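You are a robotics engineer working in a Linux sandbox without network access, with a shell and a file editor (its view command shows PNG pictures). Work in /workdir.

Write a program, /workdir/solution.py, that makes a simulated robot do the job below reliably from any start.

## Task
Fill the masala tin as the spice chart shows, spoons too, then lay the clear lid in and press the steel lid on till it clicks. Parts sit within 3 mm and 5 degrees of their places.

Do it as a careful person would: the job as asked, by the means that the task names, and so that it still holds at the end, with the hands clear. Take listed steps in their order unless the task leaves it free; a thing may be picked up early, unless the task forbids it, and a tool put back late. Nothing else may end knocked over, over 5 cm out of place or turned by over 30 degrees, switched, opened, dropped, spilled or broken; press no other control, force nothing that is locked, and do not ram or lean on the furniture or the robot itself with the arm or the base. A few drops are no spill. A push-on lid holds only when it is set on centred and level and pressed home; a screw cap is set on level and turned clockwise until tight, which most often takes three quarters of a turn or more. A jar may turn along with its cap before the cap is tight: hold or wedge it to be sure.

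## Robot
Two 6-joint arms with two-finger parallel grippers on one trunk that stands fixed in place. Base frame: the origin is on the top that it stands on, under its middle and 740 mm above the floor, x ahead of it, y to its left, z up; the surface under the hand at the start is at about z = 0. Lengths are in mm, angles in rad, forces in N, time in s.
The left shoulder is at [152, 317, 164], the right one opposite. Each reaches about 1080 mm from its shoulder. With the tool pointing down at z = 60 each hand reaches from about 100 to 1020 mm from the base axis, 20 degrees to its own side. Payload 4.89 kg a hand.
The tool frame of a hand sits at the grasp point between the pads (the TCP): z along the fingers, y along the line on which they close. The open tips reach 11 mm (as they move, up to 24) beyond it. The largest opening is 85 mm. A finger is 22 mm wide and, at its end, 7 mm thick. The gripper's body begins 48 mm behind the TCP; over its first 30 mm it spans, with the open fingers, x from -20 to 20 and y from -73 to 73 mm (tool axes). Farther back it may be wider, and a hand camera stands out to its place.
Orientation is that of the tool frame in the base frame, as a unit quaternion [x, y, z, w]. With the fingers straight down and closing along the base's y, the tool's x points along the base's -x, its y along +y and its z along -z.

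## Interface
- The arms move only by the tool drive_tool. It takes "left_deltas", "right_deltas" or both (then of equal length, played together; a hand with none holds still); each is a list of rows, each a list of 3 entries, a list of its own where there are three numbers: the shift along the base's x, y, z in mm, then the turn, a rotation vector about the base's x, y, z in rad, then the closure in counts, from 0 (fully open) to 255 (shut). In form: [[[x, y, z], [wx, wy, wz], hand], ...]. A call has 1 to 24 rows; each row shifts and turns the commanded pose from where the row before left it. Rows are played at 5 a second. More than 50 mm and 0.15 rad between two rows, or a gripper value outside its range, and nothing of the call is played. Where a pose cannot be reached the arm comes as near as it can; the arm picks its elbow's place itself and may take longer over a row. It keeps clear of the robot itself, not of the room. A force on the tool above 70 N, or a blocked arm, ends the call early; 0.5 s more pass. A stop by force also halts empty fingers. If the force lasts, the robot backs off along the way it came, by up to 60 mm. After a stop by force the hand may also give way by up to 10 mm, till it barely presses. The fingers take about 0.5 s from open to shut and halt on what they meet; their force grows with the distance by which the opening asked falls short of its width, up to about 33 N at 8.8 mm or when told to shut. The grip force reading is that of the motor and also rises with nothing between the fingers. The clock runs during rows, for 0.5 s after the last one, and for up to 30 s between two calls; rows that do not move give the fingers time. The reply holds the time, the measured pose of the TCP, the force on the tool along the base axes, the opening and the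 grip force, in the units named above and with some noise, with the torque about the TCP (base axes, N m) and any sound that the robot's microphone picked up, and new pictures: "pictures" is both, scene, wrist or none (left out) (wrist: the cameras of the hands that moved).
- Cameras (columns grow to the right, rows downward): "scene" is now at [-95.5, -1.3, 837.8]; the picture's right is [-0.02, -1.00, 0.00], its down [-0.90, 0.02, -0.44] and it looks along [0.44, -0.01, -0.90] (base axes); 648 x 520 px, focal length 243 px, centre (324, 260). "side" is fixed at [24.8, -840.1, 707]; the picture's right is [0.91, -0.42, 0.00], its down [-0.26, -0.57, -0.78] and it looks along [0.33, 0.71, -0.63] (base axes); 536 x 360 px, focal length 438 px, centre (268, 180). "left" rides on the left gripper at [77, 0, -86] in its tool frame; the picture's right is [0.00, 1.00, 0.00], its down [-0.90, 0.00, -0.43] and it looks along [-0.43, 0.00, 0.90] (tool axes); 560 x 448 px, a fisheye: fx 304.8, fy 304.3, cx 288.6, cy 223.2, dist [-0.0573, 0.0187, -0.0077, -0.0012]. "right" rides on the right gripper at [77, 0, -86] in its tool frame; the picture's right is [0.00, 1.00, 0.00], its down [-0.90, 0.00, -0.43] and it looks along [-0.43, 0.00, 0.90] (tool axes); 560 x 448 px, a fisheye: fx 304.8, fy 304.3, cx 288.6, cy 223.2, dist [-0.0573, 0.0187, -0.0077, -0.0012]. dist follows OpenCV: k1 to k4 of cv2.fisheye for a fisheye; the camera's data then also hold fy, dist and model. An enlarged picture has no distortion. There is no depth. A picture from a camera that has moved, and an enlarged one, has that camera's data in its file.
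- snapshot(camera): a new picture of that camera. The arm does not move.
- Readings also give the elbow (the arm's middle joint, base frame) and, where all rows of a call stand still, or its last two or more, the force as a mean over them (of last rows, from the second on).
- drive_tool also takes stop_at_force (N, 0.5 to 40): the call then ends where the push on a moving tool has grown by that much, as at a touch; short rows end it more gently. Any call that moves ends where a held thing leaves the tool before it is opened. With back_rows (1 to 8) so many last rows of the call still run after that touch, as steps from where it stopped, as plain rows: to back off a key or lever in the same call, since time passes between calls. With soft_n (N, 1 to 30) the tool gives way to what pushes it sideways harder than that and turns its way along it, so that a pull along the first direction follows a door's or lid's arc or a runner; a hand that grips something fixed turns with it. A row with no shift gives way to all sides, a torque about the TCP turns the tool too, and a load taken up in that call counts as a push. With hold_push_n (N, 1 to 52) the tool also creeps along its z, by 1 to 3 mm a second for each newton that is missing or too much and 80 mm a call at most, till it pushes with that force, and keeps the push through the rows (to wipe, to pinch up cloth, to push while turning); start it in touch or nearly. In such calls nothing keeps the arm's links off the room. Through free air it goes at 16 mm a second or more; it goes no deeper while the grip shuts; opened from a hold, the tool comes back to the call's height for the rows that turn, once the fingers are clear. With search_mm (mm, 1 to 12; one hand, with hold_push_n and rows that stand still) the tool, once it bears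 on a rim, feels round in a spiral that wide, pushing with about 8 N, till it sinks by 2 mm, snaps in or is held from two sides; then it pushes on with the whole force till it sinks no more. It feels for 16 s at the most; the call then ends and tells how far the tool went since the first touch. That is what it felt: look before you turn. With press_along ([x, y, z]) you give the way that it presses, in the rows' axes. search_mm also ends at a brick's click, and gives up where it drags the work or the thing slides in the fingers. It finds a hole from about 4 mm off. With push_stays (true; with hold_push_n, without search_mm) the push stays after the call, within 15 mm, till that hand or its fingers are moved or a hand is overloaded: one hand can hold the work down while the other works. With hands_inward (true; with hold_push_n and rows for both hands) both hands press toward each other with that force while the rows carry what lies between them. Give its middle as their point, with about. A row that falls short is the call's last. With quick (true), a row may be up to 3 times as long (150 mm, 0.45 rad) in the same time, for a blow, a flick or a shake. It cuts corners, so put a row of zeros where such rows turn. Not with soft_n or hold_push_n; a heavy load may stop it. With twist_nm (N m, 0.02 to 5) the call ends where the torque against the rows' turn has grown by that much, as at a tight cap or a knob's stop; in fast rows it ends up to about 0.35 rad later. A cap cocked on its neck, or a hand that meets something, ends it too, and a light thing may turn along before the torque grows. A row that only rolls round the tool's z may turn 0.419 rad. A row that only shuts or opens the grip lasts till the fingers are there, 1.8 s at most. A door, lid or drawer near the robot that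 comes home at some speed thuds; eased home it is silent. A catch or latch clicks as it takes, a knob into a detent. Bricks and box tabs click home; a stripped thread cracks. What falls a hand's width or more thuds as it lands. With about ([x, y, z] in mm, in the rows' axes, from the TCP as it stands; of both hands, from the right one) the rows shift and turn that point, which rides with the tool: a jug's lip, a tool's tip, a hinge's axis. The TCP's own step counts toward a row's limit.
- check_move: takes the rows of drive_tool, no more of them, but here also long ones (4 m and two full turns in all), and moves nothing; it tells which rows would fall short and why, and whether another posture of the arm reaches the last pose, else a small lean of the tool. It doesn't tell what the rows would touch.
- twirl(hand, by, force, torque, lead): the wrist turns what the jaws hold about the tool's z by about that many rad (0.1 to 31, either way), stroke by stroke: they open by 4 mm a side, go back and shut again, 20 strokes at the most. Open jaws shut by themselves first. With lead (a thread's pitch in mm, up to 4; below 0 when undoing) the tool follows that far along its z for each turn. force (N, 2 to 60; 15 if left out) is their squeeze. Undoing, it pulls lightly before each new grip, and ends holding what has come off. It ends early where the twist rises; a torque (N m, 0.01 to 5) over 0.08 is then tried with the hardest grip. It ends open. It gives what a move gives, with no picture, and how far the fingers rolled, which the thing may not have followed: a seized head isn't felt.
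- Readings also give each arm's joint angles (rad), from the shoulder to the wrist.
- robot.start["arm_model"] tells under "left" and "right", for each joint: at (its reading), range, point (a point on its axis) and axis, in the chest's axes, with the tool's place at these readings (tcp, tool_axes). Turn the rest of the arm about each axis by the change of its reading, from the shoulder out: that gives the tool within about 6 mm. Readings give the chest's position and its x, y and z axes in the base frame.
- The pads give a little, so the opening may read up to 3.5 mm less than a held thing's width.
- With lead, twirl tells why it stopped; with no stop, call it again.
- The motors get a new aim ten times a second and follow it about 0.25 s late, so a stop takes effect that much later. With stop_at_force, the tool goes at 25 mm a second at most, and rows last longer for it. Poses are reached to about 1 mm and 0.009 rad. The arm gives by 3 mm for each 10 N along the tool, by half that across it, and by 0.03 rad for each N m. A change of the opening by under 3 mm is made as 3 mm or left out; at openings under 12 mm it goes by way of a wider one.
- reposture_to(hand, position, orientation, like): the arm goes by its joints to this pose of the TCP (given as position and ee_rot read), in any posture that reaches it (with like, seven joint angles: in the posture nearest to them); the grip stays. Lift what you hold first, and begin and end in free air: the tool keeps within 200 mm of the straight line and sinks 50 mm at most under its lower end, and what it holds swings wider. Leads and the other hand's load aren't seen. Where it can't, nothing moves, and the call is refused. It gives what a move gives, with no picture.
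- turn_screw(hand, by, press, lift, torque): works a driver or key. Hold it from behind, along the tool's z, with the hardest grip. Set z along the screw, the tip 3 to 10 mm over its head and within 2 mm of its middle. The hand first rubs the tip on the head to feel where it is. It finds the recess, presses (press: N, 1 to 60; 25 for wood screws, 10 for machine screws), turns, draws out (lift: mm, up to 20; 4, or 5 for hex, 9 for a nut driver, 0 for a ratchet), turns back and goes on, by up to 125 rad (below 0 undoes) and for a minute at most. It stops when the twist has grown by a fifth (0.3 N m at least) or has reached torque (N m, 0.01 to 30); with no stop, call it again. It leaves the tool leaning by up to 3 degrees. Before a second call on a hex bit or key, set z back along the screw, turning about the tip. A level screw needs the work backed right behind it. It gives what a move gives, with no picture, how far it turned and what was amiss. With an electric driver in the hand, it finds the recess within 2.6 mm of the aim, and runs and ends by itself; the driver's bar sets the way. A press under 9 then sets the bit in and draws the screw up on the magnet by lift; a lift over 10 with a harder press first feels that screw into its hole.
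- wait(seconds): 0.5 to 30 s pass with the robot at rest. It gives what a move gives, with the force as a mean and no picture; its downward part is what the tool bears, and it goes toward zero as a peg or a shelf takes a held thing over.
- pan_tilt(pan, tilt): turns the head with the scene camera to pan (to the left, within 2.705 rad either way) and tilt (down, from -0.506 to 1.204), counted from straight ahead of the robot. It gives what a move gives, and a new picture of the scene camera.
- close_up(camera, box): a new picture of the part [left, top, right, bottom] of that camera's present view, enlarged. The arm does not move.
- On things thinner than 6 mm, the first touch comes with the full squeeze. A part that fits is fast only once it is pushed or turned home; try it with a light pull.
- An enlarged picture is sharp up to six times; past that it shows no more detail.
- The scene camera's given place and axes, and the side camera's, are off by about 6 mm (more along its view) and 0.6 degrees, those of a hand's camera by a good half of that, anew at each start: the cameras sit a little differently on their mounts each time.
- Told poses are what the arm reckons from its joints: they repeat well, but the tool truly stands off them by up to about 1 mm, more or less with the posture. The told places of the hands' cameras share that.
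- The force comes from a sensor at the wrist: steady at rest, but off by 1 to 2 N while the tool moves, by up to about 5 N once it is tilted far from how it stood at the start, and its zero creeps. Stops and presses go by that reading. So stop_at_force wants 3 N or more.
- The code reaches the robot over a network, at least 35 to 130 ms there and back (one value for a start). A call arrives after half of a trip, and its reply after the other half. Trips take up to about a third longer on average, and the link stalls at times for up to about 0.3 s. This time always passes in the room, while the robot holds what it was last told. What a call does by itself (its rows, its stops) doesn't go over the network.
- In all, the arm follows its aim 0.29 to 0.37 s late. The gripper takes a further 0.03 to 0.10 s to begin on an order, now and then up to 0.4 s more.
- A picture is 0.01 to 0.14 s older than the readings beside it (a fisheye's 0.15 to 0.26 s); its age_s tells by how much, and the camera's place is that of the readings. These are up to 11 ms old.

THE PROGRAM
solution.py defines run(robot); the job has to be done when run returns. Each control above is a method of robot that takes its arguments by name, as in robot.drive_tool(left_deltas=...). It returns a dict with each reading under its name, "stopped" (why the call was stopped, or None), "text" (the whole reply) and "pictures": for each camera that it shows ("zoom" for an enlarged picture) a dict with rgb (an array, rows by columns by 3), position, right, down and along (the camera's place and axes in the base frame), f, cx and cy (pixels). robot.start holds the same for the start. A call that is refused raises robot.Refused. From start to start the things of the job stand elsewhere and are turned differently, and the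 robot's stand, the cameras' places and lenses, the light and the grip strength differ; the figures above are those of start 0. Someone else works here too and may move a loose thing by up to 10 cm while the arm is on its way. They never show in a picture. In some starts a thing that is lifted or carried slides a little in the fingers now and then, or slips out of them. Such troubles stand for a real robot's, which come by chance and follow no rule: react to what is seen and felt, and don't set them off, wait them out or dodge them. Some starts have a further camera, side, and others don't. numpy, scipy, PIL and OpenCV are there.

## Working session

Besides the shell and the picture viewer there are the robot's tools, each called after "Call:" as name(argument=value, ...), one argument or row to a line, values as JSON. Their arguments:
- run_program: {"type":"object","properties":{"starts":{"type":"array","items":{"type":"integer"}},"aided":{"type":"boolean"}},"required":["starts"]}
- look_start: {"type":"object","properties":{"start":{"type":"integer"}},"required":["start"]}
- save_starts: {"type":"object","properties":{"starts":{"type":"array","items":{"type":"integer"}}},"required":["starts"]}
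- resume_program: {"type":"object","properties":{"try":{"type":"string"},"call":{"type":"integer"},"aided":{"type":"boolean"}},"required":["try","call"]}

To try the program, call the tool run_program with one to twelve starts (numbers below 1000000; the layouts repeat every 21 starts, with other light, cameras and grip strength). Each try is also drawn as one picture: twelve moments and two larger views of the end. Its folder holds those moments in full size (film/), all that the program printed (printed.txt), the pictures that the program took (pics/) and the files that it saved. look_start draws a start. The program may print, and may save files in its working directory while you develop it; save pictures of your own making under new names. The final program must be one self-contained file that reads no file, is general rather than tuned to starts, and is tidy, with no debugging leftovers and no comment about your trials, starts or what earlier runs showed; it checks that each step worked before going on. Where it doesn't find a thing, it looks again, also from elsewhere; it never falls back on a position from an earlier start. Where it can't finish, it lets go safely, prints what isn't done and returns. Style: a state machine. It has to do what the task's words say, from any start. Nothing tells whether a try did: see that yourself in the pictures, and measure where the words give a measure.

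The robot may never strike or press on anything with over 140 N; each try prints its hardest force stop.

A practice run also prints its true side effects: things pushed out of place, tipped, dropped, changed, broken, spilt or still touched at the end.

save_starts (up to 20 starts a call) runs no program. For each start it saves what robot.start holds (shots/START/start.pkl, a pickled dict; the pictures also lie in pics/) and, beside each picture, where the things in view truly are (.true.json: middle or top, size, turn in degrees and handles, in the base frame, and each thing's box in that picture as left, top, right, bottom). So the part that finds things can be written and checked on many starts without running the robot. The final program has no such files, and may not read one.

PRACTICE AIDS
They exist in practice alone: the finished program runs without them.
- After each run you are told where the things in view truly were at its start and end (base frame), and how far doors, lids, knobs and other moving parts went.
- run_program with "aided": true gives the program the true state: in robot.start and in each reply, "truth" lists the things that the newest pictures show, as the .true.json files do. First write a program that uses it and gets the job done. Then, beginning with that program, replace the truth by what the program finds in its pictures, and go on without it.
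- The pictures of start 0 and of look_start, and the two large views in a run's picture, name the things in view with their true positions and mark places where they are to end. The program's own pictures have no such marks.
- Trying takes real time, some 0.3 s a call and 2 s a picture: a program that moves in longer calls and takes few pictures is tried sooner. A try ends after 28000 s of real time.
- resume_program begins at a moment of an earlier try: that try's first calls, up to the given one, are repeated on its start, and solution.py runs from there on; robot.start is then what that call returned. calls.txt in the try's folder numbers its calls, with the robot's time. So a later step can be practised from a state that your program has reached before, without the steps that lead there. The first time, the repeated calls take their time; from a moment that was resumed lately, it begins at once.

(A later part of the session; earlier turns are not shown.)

```bash
cd /workdir && ls && ls src dev runs | head -80 && cat src/1_geometry.py src/2_world.py
```

```text
__pycache__
dev
pics
runs
shots
solution.py
src
start0
v
dev:
aid.py
base.py
build.sh
fitself.py
kin0.py
lay.py
load.py
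log.py
mont.py
room.py
t_plan.py
t_table.py
things.py
tile.py
truthy.py

runs:
003_start5
004_start5
005_start5
006_start0
007_start3
008_start0
009_start0
010_start0
010_start105
010_start21
010_start42
010_start63
010_start84
011_start0
011_start105
011_start126
011_start147
011_start168
011_start189
011_start210
011_start231
011_start252
011_start273
012_start0
013_start0
014_start0
015_start0
016_start0
017_start0
018_start0
019_start0
020_start1
020_start11
020_start16

src:
1_geometry.py
2_world.py
3_view.py
5_arm.py
6_grasp.py
7_job.py
"""Fills a masala tin as its spice chart shows, lays the clear lid in and presses the steel lid on.

Lengths are in mm, angles in rad. A pose is [x, y, z, yaw, pitch]: the fingers always close along a
level line, and with pitch 0 they point straight down.
"""
from collections import Counter
from contextlib import contextmanager
from dataclasses import dataclass, field, replace
from enum import Enum, auto
from itertools import product

import cv2
import numpy as np
from scipy import ndimage
from scipy.optimize import least_squares, linear_sum_assignment, minimize
from scipy.signal import fftconvolve
from scipy.spatial.transform import Rotation


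class Trouble(Exception):
    """A step did not work."""


# ---------------------------------------------------------------------------------- geometry

UP = np.array([0.0, 0.0, 1.0])


def heading(angle):
    """The level unit vector at this angle from the base's x."""
    return np.stack([np.cos(angle), np.sin(angle), np.zeros_like(angle)], -1)


def bearing(vector):
    return np.arctan2(vector[..., 1], vector[..., 0])


def wrap(angle):
    return (angle + np.pi) % (2 * np.pi) - np.pi


def around(count):
    return np.arange(count) * 2 * np.pi / count


def length(vector):
    return np.sqrt(np.einsum("...i,...i", vector, vector))


def apart(a, b):
    """The level distance between two points."""
    return np.hypot(a[..., 0] - b[..., 0], a[..., 1] - b[..., 1])


def to_segment(points, start, end):
    along = end - start
    share = np.clip(((points - start) * along).sum(-1) / (along * along).sum(-1), 0, 1)
    return length(points - start - share[..., None] * along)


def turned(vector, angle):
    """The vector turned about the vertical."""
    return vector[0] * heading(angle) + vector[1] * heading(angle + np.pi / 2) + vector[2] * UP


def tool_axes(poses):
    """The tool's x, y and z as the columns of a matrix."""
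    ahead, pitch = heading(poses[..., 3]), poses[..., 4, None]
    x = np.sin(pitch) * UP - np.cos(pitch) * ahead
    z = -np.cos(pitch) * UP - np.sin(pitch) * ahead
    return np.stack([x, np.cross(z, x), z], -1)


def shifted(poses, shift):
    moved = np.array(poses, float)
    moved[..., :3] += shift
    return moved


def backed_off(poses, distance):
    return shifted(poses, -np.asarray(distance)[..., None] * tool_axes(poses)[..., 2])


def steps_along(path, step, turn):
    """Poses along a chain of poses, without its first, at most a step and a turn apart."""
    poses = []
    for a, b in zip(path, path[1:]):
        count = int(max(length(b[:3] - a[:3]) / step, length(b[3:] - a[3:]) / turn)) + 1
        poses.append(np.linspace(a, b, count + 1)[1:])
    return np.concatenate(poses)


# ---------------------------------------------------------------------------------- the robot's body

SIDES = {"left": 1, "right": -1}
SHOULDERS = {hand: np.array([60.0, 420 * side, 164]) for hand, side in SIDES.items()}
WIDE_OPEN = 85.0
FINGER_HALF_WIDTH = 11.0
FINGER_OUTLINE = (  # height over the tip, distance from the pad's face, half width
    [(height, out, FINGER_HALF_WIDTH) for height in (0, 12, 24, 37) for out in (0, 7)]
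    + [(height, 13.4, 7) for height in (7, 17, 28, 39)] + [(44, 22, 12), (51, 32, 14)])
UPPER_ARM, FOREARM, WRIST_OFFSET, WRIST_LINK, WRIST_TO_TCP = 425, 392, 134, 100, 242
MAST = [(np.array(a, float), np.array(b, float), radius) for a, b, radius in (
    ([-10, 0, 0], [-165, 0, 620], 32), ([0, 0, -20], [0, 0, 15], 60), ([-100, 0, 95], [55, 0, 95], 22))]


def tip_reach(opening):
    """How far the fingertips stand beyond the TCP."""
    return np.interp(opening, [0, 20, 40, 58, 70, WIDE_OPEN], [24, 24, 22.5, 19.4, 16.2, 11])


def finger_points(opening):
    """Points on the fingers' surfaces, in the tool frame."""
    return np.array([[x * half_width, side * (opening / 2 + out), tip_reach(opening) - height]
                     for x, side, (height, out, half_width) in product((-1, 0, 1), (-1, 1), FINGER_OUTLINE)])


def hand_spheres(opening):
    """Spheres round the gripper's links, body and camera: rows of centre (tool frame) and radius."""
    links = [[0, side * y, z, 18] for side in (-1, 1) for y, z in (
        (19 + opening / 2, -38), (35 + 0.3 * opening, -55), (50 + opening / 10, -75))]
    return np.array(links + [[0, 0, -z, 40] for z in (88, 112, 136, 160)] + [[72, 0, -95, 26]], float)


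class Skeleton:
    """One arm's links for a batch of poses, with the elbow up."""

    def __init__(self, hand, poses):
        poses = np.atleast_2d(poses)
        self.tcp, self.axes = poses[:, :3], tool_axes(poses)
        side, pointing = SIDES[hand], self.axes[..., 2]
        shoulder = np.tile(SHOULDERS[hand], (len(poses), 1))
        wrist = self.tcp - WRIST_TO_TCP * pointing
        radius, towards = apart(wrist, shoulder), bearing(wrist - shoulder)
        self.pan = towards + side * np.arcsin(np.minimum(1, WRIST_OFFSET / radius))
        ahead, leftward = heading(self.pan), heading(self.pan + np.pi / 2)
        offset = -side * leftward
        link = np.cross(pointing, leftward)
        link /= length(link)[:, None]
        bend = wrist - WRIST_LINK * link
        out, rise = ((bend - shoulder) * ahead).sum(1), bend[:, 2] - shoulder[:, 2]
        span = np.hypot(out, rise)
        cosine = (UPPER_ARM ** 2 + span ** 2 - FOREARM ** 2) / (2 * UPPER_ARM * span)
        lift = (np.arctan2(rise, out) + np.arccos(np.clip(cosine, -1, 1)))[:, None]
        elbow = shoulder + UPPER_ARM * (np.cos(lift) * ahead + np.sin(lift) * UP)
        twist = np.abs(self.pan - poses[:, 3])
        self.in_reach = ((radius > WRIST_OFFSET + 30) & (span < UPPER_ARM + FOREARM - 25)
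                         & (np.abs(towards) < 2.4) & ((np.pi - twist) * np.cos(poses[:, 4]) > 0.15))
        self.links = {
            "base": (shoulder - 200 * UP, shoulder + 20 * UP, 65),
            "housing": (shoulder + 38 * offset, shoulder + 158 * offset, 62),
            "upper arm": (shoulder + 138 * offset, elbow + 138 * offset, 58),
            "elbow": (elbow + 158 * offset, elbow, 62),
            "forearm": (elbow, bend - 127 * offset, 48),
            "wrist 1": (bend - 147 * offset, bend - 7 * offset, 42),
            "wrist 2": (bend - 15 * link, bend + 110 * link, 42),
            "wrist 3": (wrist - 20 * pointing, wrist + 70 * pointing, 42)}

    def from_tool(self, points):
        return self.tcp[:, None] + points @ self.axes.transpose(0, 2, 1)

    def spheres(self, *names):
        """Centres and radii of spheres strung along these links."""
        centres = [np.linspace(*self.links[name][:2], 5, axis=1) for name in names]
        return np.concatenate(centres, 1), np.repeat([self.links[name][2] for name in names], 5)

    def capsules(self, opening):
        """The whole arm at its first pose, as rows of start, end and radius."""
        y, tip = opening / 2 + 7, tip_reach(opening) - 6
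        parts = [([0, 0, -88], [0, 0, -170], 42), ([30, 0, -110], [72, 0, -95], 26)]
        for side in (-1, 1):
            parts += [([0, side * y, tip], [0, side * y, -30], 14),
                      ([0, side * (y + 8), -38], [0, side * 50, -80], 22),
                      ([0, side * y, -38], [0, 0, -75], 22)]
        hand = [(*self.from_tool(np.array([a, b], float))[0], radius) for a, b, radius in parts]
        return [(a[0], b[0], radius) for a, b, radius in self.links.values()] + hand


# ---------------------------------------------------------------------------------- the things

@dataclass(frozen=True)
class Kind:
    """A round part: its solid as rings (inner radius, outer radius, top) and its rim (radius, height)."""
    name: str
    rings: tuple
    rim: tuple

    @property
    def radius(self):
        return max(ring[1] for ring in self.rings)

    @property
    def height(self):
        return max(ring[2] for ring in self.rings)


TIN_FLOOR, SPICE_TOP, RING_RADIUS, BOWL_OFFSET = 4.0, 24.0, 60.5, 11.0
STEEL_LID_SEAT = 53.0
TIN = Kind("tin", ((92, 95, 66), (0, 95, TIN_FLOOR)), (94.3, 66))
CUP = Kind("cup", ((26, 29, 40), (0, 29, SPICE_TOP)), (28.5, 40))
SPOON = Kind("spoon", ((0, 21, 10),), (9.7, 10))
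CLEAR_LID = Kind("clear lid", ((0, 90.5, 3), (0, 8, 18)), (89.5, 3))
STEEL_LID = Kind("steel lid", ((0, 99, 16), (0, 14, 36)), (99, 10))


@dataclass(eq=False)
class Thing:
    """A part, the middle of its underside and, for a spoon, where its handle points."""
    kind: Kind
    place: np.ndarray
    yaw: float = 0.0
    spice: str = ""
    colours: list = field(default_factory=list)

    def __str__(self):
        return f"{self.spice} {self.kind.name}".strip()

    def distance(self, points):
        radius, height = apart(points, self.place), points[..., 2] - self.place[2]
        nearest = np.inf
        for inner, outer, top in self.kind.rings:
            beside = np.maximum(inner - radius, radius - outer) if inner else radius - outer
            above = height - top
            outside = np.hypot(np.maximum(beside, 0), np.maximum(above, 0))
            nearest = np.minimum(nearest, outside + np.minimum(np.maximum(beside, above), 0))
        return nearest

    def outline(self):
        """Points round the part's widest ring."""
        _, radius, top = self.kind.rings[0]
        ring = self.place + radius * heading(around(int(10 + radius / 4)))
        return np.concatenate([ring, ring + top * UP])


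@dataclass(eq=False)
class Board:
    """A sheet on a stand that leans back: the middle of its lower edge, and the way its back points."""
    HEIGHT, DEPTH, LEAN = 265.0, 193.0, 0.61
    width: float
    foot: np.ndarray
    yaw: float

    def point(self, right, up):
        """The place on the sheet so far to the right of its middle and so far up from its lower edge."""
        slope = np.sin(self.LEAN) * heading(self.yaw) + np.cos(self.LEAN) * UP
        return self.foot + np.multiply.outer(right, heading(self.yaw - np.pi / 2)) + np.multiply.outer(up, slope)

    def corners(self, margin=0.0):
        right, top = self.width / 2 + margin, self.HEIGHT / np.cos(self.LEAN) + margin
        return self.point(np.array([-right, right, right, -right]), np.array([-margin, -margin, top, top]))

    def distance(self, points):
        deep, right = (points - self.foot) @ heading(self.yaw), (points - self.foot) @ heading(self.yaw - np.pi / 2)
        before = points[..., 2] * np.sin(self.LEAN) - deep * np.cos(self.LEAN)
        beside = np.abs(right) - self.width / 2
        facing = np.maximum.reduce([before, -deep, deep - self.DEPTH, points[..., 2] - self.HEIGHT])
        return np.hypot(np.maximum(beside, 0), np.maximum(facing, 0)) + np.minimum(np.maximum(beside, facing), 0)


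@dataclass(eq=False)
class Table:
    """The table's top: the way it faces, and its near right and far left corners along its own axes."""
    WALL_GAP = 90.0
    yaw: float
    low: np.ndarray
    high: np.ndarray

    def own(self, points):
        return points @ heading(self.yaw + np.array([0, np.pi / 2])).T

    def inset(self, points):
        own = self.own(points)
        return np.minimum(own - self.low, self.high - own).min(-1)

    def reach_under(self, boards):
        """Widens the top to where boards that hide it stand."""
        self.high = np.max([self.high] + [self.own(board.corners()).max(0) for board in boards], 0)

    def distance(self, points):
        """To the walls that stand beyond its far and left edges."""
        return (self.high + self.WALL_GAP - self.own(points)).min(-1)


class World:
    """What the robot knows of its surroundings."""

    def __init__(self):
        self.table, self.boards, self.things, self.arms = None, [], [], []

    def all(self, kind):
        return [thing for thing in self.things if thing.kind is kind]

    @contextmanager
    def swapped(self, thing, other):
        """The world for a while with another thing in place of this one."""
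        things, self.things = self.things, [other if each is thing else each for each in self.things]
        try:
            yield
        finally:
            self.things = things

    def support(self, kind, place):
        """The height of what a part of this kind stands on at a place."""
        levels = [0.0]
        for tin in self.all(TIN):
            if kind is not TIN and apart(place, tin.place) < (TIN.radius if kind in (CUP, SPOON) else 15):
                levels.append({CLEAR_LID: TIN_FLOOR + CUP.height, STEEL_LID: STEEL_LID_SEAT}.get(kind, TIN_FLOOR))
        if kind is SPOON:
            levels += [cup.place[2] + SPICE_TOP for cup in self.all(CUP) if apart(place, cup.place) < 14]
        return max(levels)

    def room(self, points, skip=()):
        """How far points are from the walls, the boards and the things."""
        gaps = [self.table.distance(points)] + [board.distance(points) - 8 for board in self.boards]
        return np.min(gaps + [thing.distance(points) for thing in self.things if thing not in skip], 0)

    def margins(self, arm, poses, opening, load=None, skip=()):
        """For each pose, the room left to the surroundings and the room left to the robot itself.

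        load holds points of a carried thing in the tool frame.
        """
        body = Skeleton(arm.hand, poses)
        count = len(body.tcp)
        solid = finger_points(opening) if load is None else np.concatenate([finger_points(opening), load])
        spheres = hand_spheres(opening)
        solid, hand = body.from_tool(solid), body.from_tool(spheres[:, :3])
        wrist, wrist_radii = body.spheres("wrist 1", "wrist 2", "wrist 3")
        upper, upper_radii = body.spheres("upper arm", "elbow", "forearm")
        front, front_radii = np.concatenate([hand, wrist], 1), np.r_[spheres[:, 3], wrist_radii]
        whole, whole_radii = np.concatenate([front, upper], 1), np.r_[front_radii, upper_radii]

        room = [self.room(solid, skip), self.room(front, skip) - front_radii,
                self.room(upper, self.things) - upper_radii, front[..., 2] - front_radii + 8]
        own = [np.where(body.in_reach, np.inf, -100.0).reshape(count, 1)]
        for name in ("base", "housing", "upper arm"):
            start, end, radius = body.links[name]
            own.append(to_segment(solid, start[:, None], end[:, None]) - radius - 22)
            own.append(to_segment(front, start[:, None], end[:, None]) - front_radii - radius - 32)
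        for start, end, radius in MAST:
            own.append(to_segment(solid, start, end) - radius)
            own.append(to_segment(whole, start, end) - whole_radii - radius)
        for other in self.arms:
            if other is not arm:
                for start, end, radius in other.at_rest[:10]:
                    own.append(to_segment(whole, start, end) - whole_radii - radius - 35)
                own.append(to_segment(solid, *other.at_rest[0][:2]) - 90)
        return np.concatenate(room, 1).min(1), np.concatenate(own, 1).min(1)
```

```bash
cd /workdir && cat src/3_view.py src/5_arm.py
```

```text
# ---------------------------------------------------------------------------------- pictures

class View:
    """A picture with its camera, and a mask of what the robot itself does not hide."""

    def __init__(self, picture, capsules=()):
        self.picture = picture
        self.position = np.array(picture["position"], float)
        self.axes = np.column_stack([picture[name] for name in ("right", "down", "along")])
        self.log = np.log(picture["rgb"].astype(np.float32) + 8)
        rows, columns = np.indices(self.log.shape[:2])
        self.free = (np.hypot(columns - picture["cx"], rows - picture["cy"])
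                     < picture["f"] * (0.93 if "dist" in picture else 2)).astype(np.uint8)
        for start, end, radius in capsules:
            self._mask(start, end, radius + 4)

    def _mask(self, start, end, radius):
        ring = heading(around(16))
        for centre in np.linspace(start, end, int(3 * length(end - start) / radius) + 2):
            sight, distance = centre - self.position, length(centre - self.position)
            if distance > radius + 5:
                across = np.linalg.svd(sight[None])[2][1:]
                pixels = self.project(centre + radius / np.sqrt(1 - (radius / distance) ** 2) * ring[:, :2] @ across)
                pixels = pixels[np.abs(pixels).max(1) < 9000]
                if len(pixels) > 2:
                    cv2.fillConvexPoly(self.free, cv2.convexHull(pixels.astype(np.int32)), 0)

    def project(self, points):
        """Columns and rows of points; those that the lens cannot see land far outside."""
        lens, local = self.picture, (points - self.position) @ self.axes
        off_axis = np.hypot(local[..., 0], local[..., 1]) + 1e-9
        angle = np.arctan2(off_axis, local[..., 2])
        if "dist" in lens:
            spread = angle * np.polyval([*lens["dist"][::-1], 1], angle ** 2)
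        else:
            spread = np.tan(angle)
        pixels = local[..., :2] * (spread / off_axis)[..., None] * [lens["f"], lens.get("fy", lens["f"])]
        return np.where(angle[..., None] < 1.3, pixels + [lens["cx"] - PIXEL_MIDDLE, lens["cy"] - PIXEL_MIDDLE], -1e4)

    def sample(self, points):
        """Log colours at a grid of points, and which of the points are in plain view."""
        pixels = self.project(points).astype(np.float32)
        colours = cv2.remap(self.log, pixels, None, cv2.INTER_LINEAR, borderMode=cv2.BORDER_REPLICATE)
        return colours, cv2.remap(self.free, pixels, None, cv2.INTER_NEAREST) > 0

    def sees(self, points):
        return self.sample(points[None])[1][0]

    def grain(self, point):
        """The size of a pixel at this point."""
        return length(point - self.position) / self.picture["f"]


PIXEL_MIDDLE = 0.5


def grid(low, high, pitch, height=0.0):
    """Points over a level rectangle; x runs along the first index."""
    x, y = (np.arange(low[axis], high[axis], pitch) for axis in (0, 1))
    return np.stack(np.broadcast_arrays(x[:, None], y[None], height), -1).astype(float)


def tint(colours):
    """Log colours without their brightness."""
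    return colours - colours.mean(-1, keepdims=True)


def table_colour(view):
    """The commonest colour of the surface before the robot."""
    colours, seen = view.sample(grid([0, -450], [550, 450], 10))
    colours = colours[seen]
    if len(colours) < 20:
        raise Trouble("the table is out of sight")
    colour = np.median(colours, 0)
    for width in (0.15, 0.08):
        offsets = length(tint(colours - colour))
        colour = np.median(colours[offsets <= max(width, np.percentile(offsets, 20))], 0)
    return colour


def best_run(sums):
    """The start and the end of the stretch with the greatest total."""
    totals = np.r_[0, np.cumsum(sums)]
    end = np.argmax(totals - np.minimum.accumulate(totals))
    return np.argmin(totals[:end + 1]), end


def find_table(views):
    """The rectangle that holds the most of the table's colour and the least of other colours."""
    pitch, half = 8, 1400
    points = grid([-half, -half], [half + 1, half + 1], pitch)
    evidence, counts = np.zeros((2, *points.shape[:2]), np.float32)
    for view in views:
        colours, seen = view.sample(points)
        offset = cv2.GaussianBlur(colours, None, 0.7) - table_colour(view)
        seen &= offset.min(-1) < 0.4
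        evidence += seen * np.clip(2 - length(tint(offset)) / 0.02, -1, 1)
        counts += seen
    evidence = evidence / np.maximum(counts, 1) - 0.01
    fits = []
    for yaw in np.arange(-45, 45, 0.5):
        aligned = cv2.warpAffine(evidence, cv2.getRotationMatrix2D((half / pitch,) * 2, -yaw, 1), evidence.shape)
        across = (half - 400) // pitch, (half + 400) // pitch
        for _ in range(2):
            along = best_run(aligned[:, slice(*across)].sum(1))
            across = best_run(aligned[slice(*along)].sum(0))
        low, high = (np.array([along, across]).T - 0.5) * pitch - half
        fits.append((aligned[slice(*along), slice(*across)].sum(), Table(np.radians(yaw), low, high)))
    table = max(fits, key=lambda fit: fit[0])[1]
    if (table.high - table.low).min() < 400:
        raise Trouble("the table is out of sight")
    return table


# ---------------------------------------------------------------------------------- moving

POSE_WEIGHTS = np.array([1, 1, 1, 90, 200])  # mm that a rad of yaw or of pitch counts for


def effort(a, b):
    return length((a - b) * POSE_WEIGHTS)


def plan_path(free, start, goal, low, high, random):
    """A chain of poses from start to goal that passes free(): straight, over the top, or by two growing trees."""

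    def clear_part(*path):
        poses = steps_along(path, 10, 0.07)
        blocked = np.flatnonzero(~free(poses))
        return poses[:blocked[0]] if len(blocked) else poses, not len(blocked)

    def shortened(path):
        path = [path[0], *steps_along(path, 60, 0.5)]
        kept = [0]
        while kept[-1] < len(path) - 1:
            ahead = range(len(path) - 1, kept[-1] + 1, -1)
            kept.append(next((i for i in ahead if clear_part(path[kept[-1]], path[i])[1]), kept[-1] + 1))
        return [path[i] for i in kept]

    if clear_part(start, goal)[1]:
        return [start, goal]
    for height in np.linspace(min(start[2], goal[2]), high[2], 6)[1:]:
        path = [start, *(shifted(end, max(0, height - end[2]) * UP) for end in (start, goal)), goal]
        if clear_part(*path)[1]:
            return shortened(path)
    trees = [[[start]], [[goal]]]
    for attempt in range(500):
        aim, branches = random.uniform(low, high), {}
        for side in (attempt % 2, 1 - attempt % 2):
            branch = min(trees[side], key=lambda branch: effort(branch[-1], aim))
            poses, arrived = clear_part(branch[-1], aim)
            if not arrived and len(poses) < 4:
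                break
            aim = aim if arrived else poses[len(poses) * 2 // 3]
            branches[side] = branch + [aim]
            trees[side].append(branches[side])
            if arrived and len(branches) == 2:
                return shortened(branches[0] + branches[1][-2::-1])
    return None


class Rig:
    """The link to the robot, with its latest readings."""

    def __init__(self, robot):
        self.robot, self.readings = robot, dict(robot.start)
        self.world = World()
        self.world.arms = [Arm(self, hand) for hand in SIDES]
        self.random = np.random.default_rng(0)

    def call(self, control, **arguments):
        try:
            reply = getattr(self.robot, control)(**arguments)
        except self.robot.Refused as refusal:
            raise Trouble(f"{control} was refused: {refusal}") from refusal
        if isinstance(reply, dict):
            self.readings.update(reply)
        return reply

    def view(self, picture, arm=None):
        """A View of a picture taken just now; arm is the one that the camera rides on."""
        capsules = MAST + [capsule for each in self.world.arms for capsule in each.capsules()]
        if arm is None:
            return View(picture, capsules)
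        return View(arm.corrected(picture), capsules)


class Arm:
    """One arm with its gripper and camera."""

    def __init__(self, rig, hand):
        self.rig, self.hand = rig, hand
        self.closure = 0
        self.camera_error = np.zeros(6)
        self.rest, self.at_rest = self.pose, self.capsules()
        self.take_aim(self.pose)

    def reading(self, name):
        return np.array(self.rig.readings[f"{self.hand}_{name}"], float)

    @property
    def position(self):
        return self.reading("position")

    @property
    def axes(self):
        return Rotation.from_quat(self.reading("ee_rot")).as_matrix()

    @property
    def opening(self):
        return float(self.reading("grip_width"))

    @property
    def pose(self):
        axes = self.axes
        angles = np.arctan2(-axes[0, 1], axes[1, 1]), np.arctan2(axes[2, 0], -axes[2, 2])
        return self.unwound(np.r_[self.position, angles][None])[0]

    def unwound(self, poses):
        """The same poses with their yaw on the turn that the wrist has to take."""
        poses, pan = poses.copy(), Skeleton(self.hand, poses).pan
        poses[:, 3] = pan + wrap(poses[:, 3] - pan)
        return poses

    def capsules(self):
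        return Skeleton(self.hand, self.pose).capsules(self.opening)

    def corrected(self, picture):
        """The picture with its camera where the calibration found it."""
        turn = Rotation.from_rotvec(self.axes @ self.camera_error[3:])
        return {**picture, "position": picture["position"] + self.axes @ self.camera_error[:3],
                **{name: turn.apply(np.array(picture[name])) for name in ("right", "down", "along")}}

    def look(self):
        return self.rig.view(self.rig.call("snapshot", camera=self.hand)["pictures"][self.hand], self)

    def rows(self, poses):
        shifts = np.diff(np.vstack([self.aim, poses[:, :3]]), axis=0)
        turns = Rotation.from_matrix(np.concatenate([self.aim_axes[None], tool_axes(poses)]))
        turns = (turns[1:] * turns[:-1].inv()).as_rotvec()
        return [[shift.tolist(), turn.tolist(), self.closure] for shift, turn in zip(shifts, turns)]

    def still(self, count):
        return [[[0, 0, 0], [0, 0, 0], self.closure]] * count

    def drive(self, rows, **options):
        return self.rig.call("drive_tool", **{f"{self.hand}_deltas": rows}, **options)

    def take_aim(self, pose):
        """Notes the pose that the arm is told to hold, which the next rows start from.

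        The arm stands up to half of its finest step off that pose; what is beyond that is drift.
        """
        miss, slip = self.position - pose[:3], Rotation.from_matrix(self.axes @ tool_axes(pose).T).as_rotvec()
        self.aim = self.position - 0.75 * np.clip(miss, -0.55, 0.55)
        self.aim_axes = Rotation.from_rotvec(-0.75 * np.clip(slip, -0.005, 0.005)).as_matrix() @ self.axes

    def move(self, *poses, step=40, **options):
        """Goes straight from pose to pose and comes to rest; tells whether a touch ended the move."""
        path = [self.pose, *poses]
        poses = steps_along(path, step, 0.125)
        rows = self.rows(poses) + self.still(1)
        for first in range(0, len(rows), 24):
            stop = self.drive(rows[first:first + 24], **options)["stopped"]
            if stop and "as much as was asked" in stop:
                fine = steps_along(path, 0.1, 0.01)
                self.take_aim(fine[np.argmin(length(fine[:, :3] - self.position))])
                return True
            if stop:
                self.take_aim(self.pose)
                raise Trouble(stop)
        self.take_aim(poses[-1])
        return False

    def set_opening(self, opening):
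        self.closure = int(np.clip(round(255 * (1 - opening / WIDE_OPEN)), 0, 255))
        self.drive(self.still(1))

    def allows(self, path):
        """Whether the robot itself finds a chain of poses in reach."""
        step = max(25, sum(effort(a, b) for a, b in zip(path, path[1:])) / max(1, 23 - len(path)))
        rows = self.rows(steps_along(path, step, step / POSE_WEIGHTS[3]))
        return "every row is in reach" in self.rig.call("check_move", **{f"{self.hand}_deltas": rows[:24]})["text"]

    def route(self, goal, load=None, skip=(), then=(), also=None, opening=None):
        """A path to the goal that keeps clear of everything, from whose end the poses in then can be reached.

        also may give a further margin that the poses have to keep.
        """
        ends = np.array([self.pose, goal])

        def margins(poses):
            room, own = self.rig.world.margins(self, poses, opening or self.opening, load, skip)
            return room if also is None else np.minimum(room, also(poses)), own

        end_room, end_own = margins(ends)
        carrying = load is not None
        low = np.r_[ends[:, :2].min(0) - 220, ends[:, 2].min(), ends[:, 3].min() - 1, ends[:, 4].min()]
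        high = np.r_[ends[:, :2].max(0) + 220, ends[:, 2].max() + (70 if carrying else 220),
                     ends[:, 3].max() + 1, ends[:, 4].max()]
        for wanted_own in (0, 12, 25):
            def free(poses):
                room, own = margins(poses)
                away = effort(poses[:, None], ends)
                return ((room >= np.minimum(14 if carrying else 25, (end_room - 1.5 + 0.15 * away).min(1)))
                        & (own >= np.minimum(wanted_own, (end_own - 1.5 + 0.05 * away).min(1))))

            path = plan_path(free, *ends, low, high, self.rig.random)
            if path is None:
                break
            if self.allows([*path, *then]):
                return path
        return None

    def follow(self, path, step=40):
        self.move(*path[1:], step=step)
        if effort(self.pose, path[-1]) > 12:
            raise Trouble(f"the {self.hand} arm fell short of its aim")

    def travel(self, goal, **options):
        path = self.route(goal, **options)
        if path is None:
            raise Trouble(f"the {self.hand} arm has no clear way")
        self.follow(path)

    def choose_rest(self):
        """Moves high up and off to its own side, where it waits while the other arm works."""
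        angles = SIDES[self.hand] * np.arange(-0.5, 1.0, 0.1)
        places = SHOULDERS[self.hand] + 320 * heading(angles) + 240 * UP
        poses = np.column_stack([places, angles, np.zeros_like(angles)])
        room, own = self.rig.world.margins(self, poses, WIDE_OPEN)
        self.rest = poses[np.argmax(np.minimum(room, 50) + np.minimum(own, 10) - 40 * np.abs(angles - angles[6]))]
        self.move(shifted(self.pose, (self.rest[2] - self.pose[2]) * UP))
        self.park()
        self.at_rest = self.capsules()

    def park(self):
        if effort(self.pose, self.rest) > 15:
            self.travel(self.rest)
```

```bash
cd /workdir && cat src/6_grasp.py
```

```text
# ---------------------------------------------------------------------------------- choosing grips

RELEASE = 4.0  # how much wider than a part the fingers open to leave it in the tin
LEANS = np.radians([0, 15, -15, 27, -27, 38, -38, 48, 57])


@dataclass(frozen=True)
class Grip:
    """A way to take a part.

    The pads close from opening to width, reaching depth under the height top but staying over floor. Their
    middle is off the part's by ahead and aside (the tool's own level axes) and by along (a spoon's handle).
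    """
    width: float
    opening: float
    top: float
    depth: float
    floor: float = 0.0
    ahead: float = 0.0
    aside: float = 0.0
    along: float = 0.0

    def poses(self, arm, thing, pitch=0.0, yaws=None):
        if yaws is None:
            yaws = thing.yaw + around(2) if self is BY_HANDLE else around(120)
        lean, reach = abs(np.sin(pitch)), tip_reach(self.width)
        corner = max(self.floor + 2, self.top - self.depth - 14 * lean)
        offset = [self.ahead + (reach - FINGER_HALF_WIDTH) * np.sin(pitch), self.aside,
                  corner + FINGER_HALF_WIDTH * lean + reach * np.cos(pitch)]
        places = thing.place + self.along * heading(thing.yaw) + turned(offset, yaws)
        return arm.unwound(np.column_stack([places, yaws, np.full_like(yaws, pitch)]))

    def hover(self, poses, gap=12):
        """Back along the tool from these poses, to where the fingertips are over the part."""
        pitch = poses[..., 4]
        return backed_off(poses, (self.depth + 14 * np.abs(np.sin(pitch)) + gap) / np.cos(pitch))

    def holds(self, opening):
        return 5 < opening < 45 if self is BY_BOWL else -3.5 < opening - self.width < 2.5


BY_SIDES = Grip(58, WIDE_OPEN, 40, 15)
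BY_WALL = Grip(5.5, 26, 40, 13, floor=SPICE_TOP, aside=27)
BY_HANDLE = Grip(8, 30, 10, 6.5, along=9.5)
BY_BOWL = Grip(20, 66, 10, 8, along=-BOWL_OFFSET)
GRIPS_TO_PLACE = {
    CUP: (BY_SIDES, BY_WALL),
    SPOON: (BY_HANDLE,),
    CLEAR_LID: (Grip(16, 50, 18, 12, floor=3),),
    STEEL_LID: (Grip(28, 62, 36, 17, floor=16),)}
GRIPS_TO_SHIFT = {**GRIPS_TO_PLACE, CUP: (BY_SIDES, BY_WALL), SPOON: (BY_HANDLE, BY_BOWL)}


@dataclass(eq=False)
class Hold:
    """A part in a hand: where it is from the TCP, and how it is turned, both with the tool's yaw taken out."""
    arm: Arm
    thing: Thing
    grip: Grip
    offset: np.ndarray
    turn: float
    pitch: float

    @classmethod
    def at(cls, arm, thing, grip, pose):
        return cls(arm, thing, grip, turned(thing.place - pose[:3], -pose[3]), thing.yaw - pose[3], pose[4])

    def carried(self, pose):
        """The part as it is when the hand has this pose."""
        return replace(self.thing, place=pose[:3] + turned(self.offset, pose[3]), yaw=pose[3] + self.turn)

    def poses(self, place, yaws):
        """The hand's poses that bring the part to a place."""
        places = place - turned(self.offset, yaws)
        return self.arm.unwound(np.column_stack([places, yaws, np.full_like(yaws, self.pitch)]))

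    def load(self):
        pose = np.array([0, 0, 0, 0, self.pitch])
        return self.carried(pose).outline() @ tool_axes(pose)


@dataclass(eq=False)
class Pick:
    """How to take a part up; direct if it can go to its place from there."""
    arm: Arm
    thing: Thing
    grip: Grip
    pose: np.ndarray
    opening: float
    score: float
    direct: bool = False


def rate(world, arm, stations, opening, thing, least_room, enough_room, load=None):
    """Scores for pose candidates that each pass through several stations; -inf for those that do not fit."""
    room, own = world.margins(arm, np.concatenate(stations), opening, load, skip=[thing])
    room, own = (margin.reshape(len(stations), -1).min(0) for margin in (room, own))
    wrist_turn = np.abs(Skeleton(arm.hand, stations[0]).pan - stations[0][:, 3])
    score = 20 * np.minimum(room / enough_room, 1) + 0.25 * np.minimum(own, 30) - 0.6 * wrist_turn
    return np.where((room >= least_room) & (own >= 0), score, -np.inf)


def rate_picks(world, arm, thing, grip, pitch):
    """Poses to take a part, their scores, and the widest opening with which any of them fits."""
    poses = grip.poses(arm, thing, pitch)
    hover = grip.hover(poses)
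    stations = [poses, (poses + hover) / 2, hover, shifted(poses, 14 * UP)]
    for opening, least_room in ((grip.opening, 5), (grip.width + 12, 2), (grip.width + 6, 0)):
        scores = rate(world, arm, stations, opening, thing, least_room, 20)
        if np.isfinite(scores).any():
            break
    scores -= 0.4 * (grip.opening - opening) + 12 * abs(pitch)
    if grip is BY_BOWL:
        scores -= 8 + 10 * np.abs(np.sin(2 * (poses[:, 3] - thing.yaw)))
    return poses, scores, opening


def over_tin(poses, target):
    """The poses raised so that a part bound for the target is clear above the tin."""
    return shifted(poses, (TIN.height + 12 - target.place[2]) * UP)


def rate_puts(world, arm, poses, thing, grip, target, least_room):
    stations = [poses, shifted(poses, 8 * UP), over_tin(poses, target)]
    return rate(world, arm, stations, grip.width + RELEASE, thing, least_room, 4)


class Placing:
    """The ways in which the arms could put a part in its place."""

    def __init__(self, world, thing, target):
        self.world, self.thing = world, thing
        grips = GRIPS_TO_PLACE[thing.kind]
        for least_room, self.grip in product((1.2, 0.0, -2.0), grips):
            self.scores = {arm: rate_puts(world, arm, self.grip.poses(arm, target), thing, self.grip, target, least_room)
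                           for arm in world.arms}
            if any(np.isfinite(scores).any() for scores in self.scores.values()):
                return
        raise Trouble(f"there is no room for the fingers at the place of the {thing}")

    def picks(self, thing):
        """Picks that lead straight to the place, with the part where thing says."""
        for arm, puts in self.scores.items():
            if np.isfinite(puts).any():
                poses, scores, opening = rate_picks(self.world, arm, thing, self.grip, 0.0)
                scores = scores + (puts if self.grip is BY_HANDLE else puts.max())
                scores -= 0.02 * apart(poses, SHOULDERS[arm.hand])
                yield from (Pick(arm, thing, self.grip, pose, opening, score, True)
                            for pose, score in zip(poses, scores) if np.isfinite(score))


def shifting_picks(world, thing):
    """Picks, leaning if need be, that do to move a part somewhere handier."""
    for arm, grip, pitch in product(world.arms, GRIPS_TO_SHIFT[thing.kind], LEANS):
        if grip is not BY_WALL or pitch == 0:
            poses, scores, opening = rate_picks(world, arm, thing, grip, pitch)
            yield from (Pick(arm, thing, grip, pose, opening, score)
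                        for pose, score in zip(poses, scores) if np.isfinite(score))


def varied(picks, count):
    """The best picks that differ clearly from each other."""
    chosen = []
    for pick in sorted(picks, key=lambda pick: -pick.score):
        if len(chosen) < count and all(other.arm is not pick.arm or effort(other.pose, pick.pose) > 35
                                       for other in chosen):
            chosen.append(pick)
    return chosen


def spots_aside(world, hold, placing):
    """Poses that set a held part down on a free spot from which it can go straight to its place, best first."""
    thing, arm = hold.thing, hold.arm
    spots = grid([60, -650], [620, 650], 20).reshape(-1, 3)
    gaps = np.min([world.room(spots + 2 * UP, [thing]), world.table.inset(spots), length(spots) - 90]
                  + [apart(spots, shoulder) - 140 for shoulder in SHOULDERS.values()], 0) - thing.kind.radius
    costs = apart(spots, thing.place) + 0.5 * apart(spots, world.all(TIN)[0].place) - 6 * np.minimum(gaps, 55)
    tried = []
    for index in np.argsort(costs):
        spot = spots[index]
        if gaps[index] < 14 or any(apart(spot, other) < 35 for other in tried):
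            continue
        tried.append(spot)
        poses = hold.poses(spot, around(36))
        scores = rate(world, arm, [poses, hold.grip.hover(poses), shifted(poses, 20 * UP)],
                      hold.grip.opening, thing, 8, 20) - 2 * np.abs(poses[:, 3] - arm.pose[3])
        if np.isfinite(scores).any():
            pose = poses[np.argmax(scores)]
            moved = hold.carried(pose)
            with world.swapped(thing, moved):
                handy = any(pick.opening == pick.grip.opening for pick in placing.picks(moved))
            if handy:
                yield pose
```

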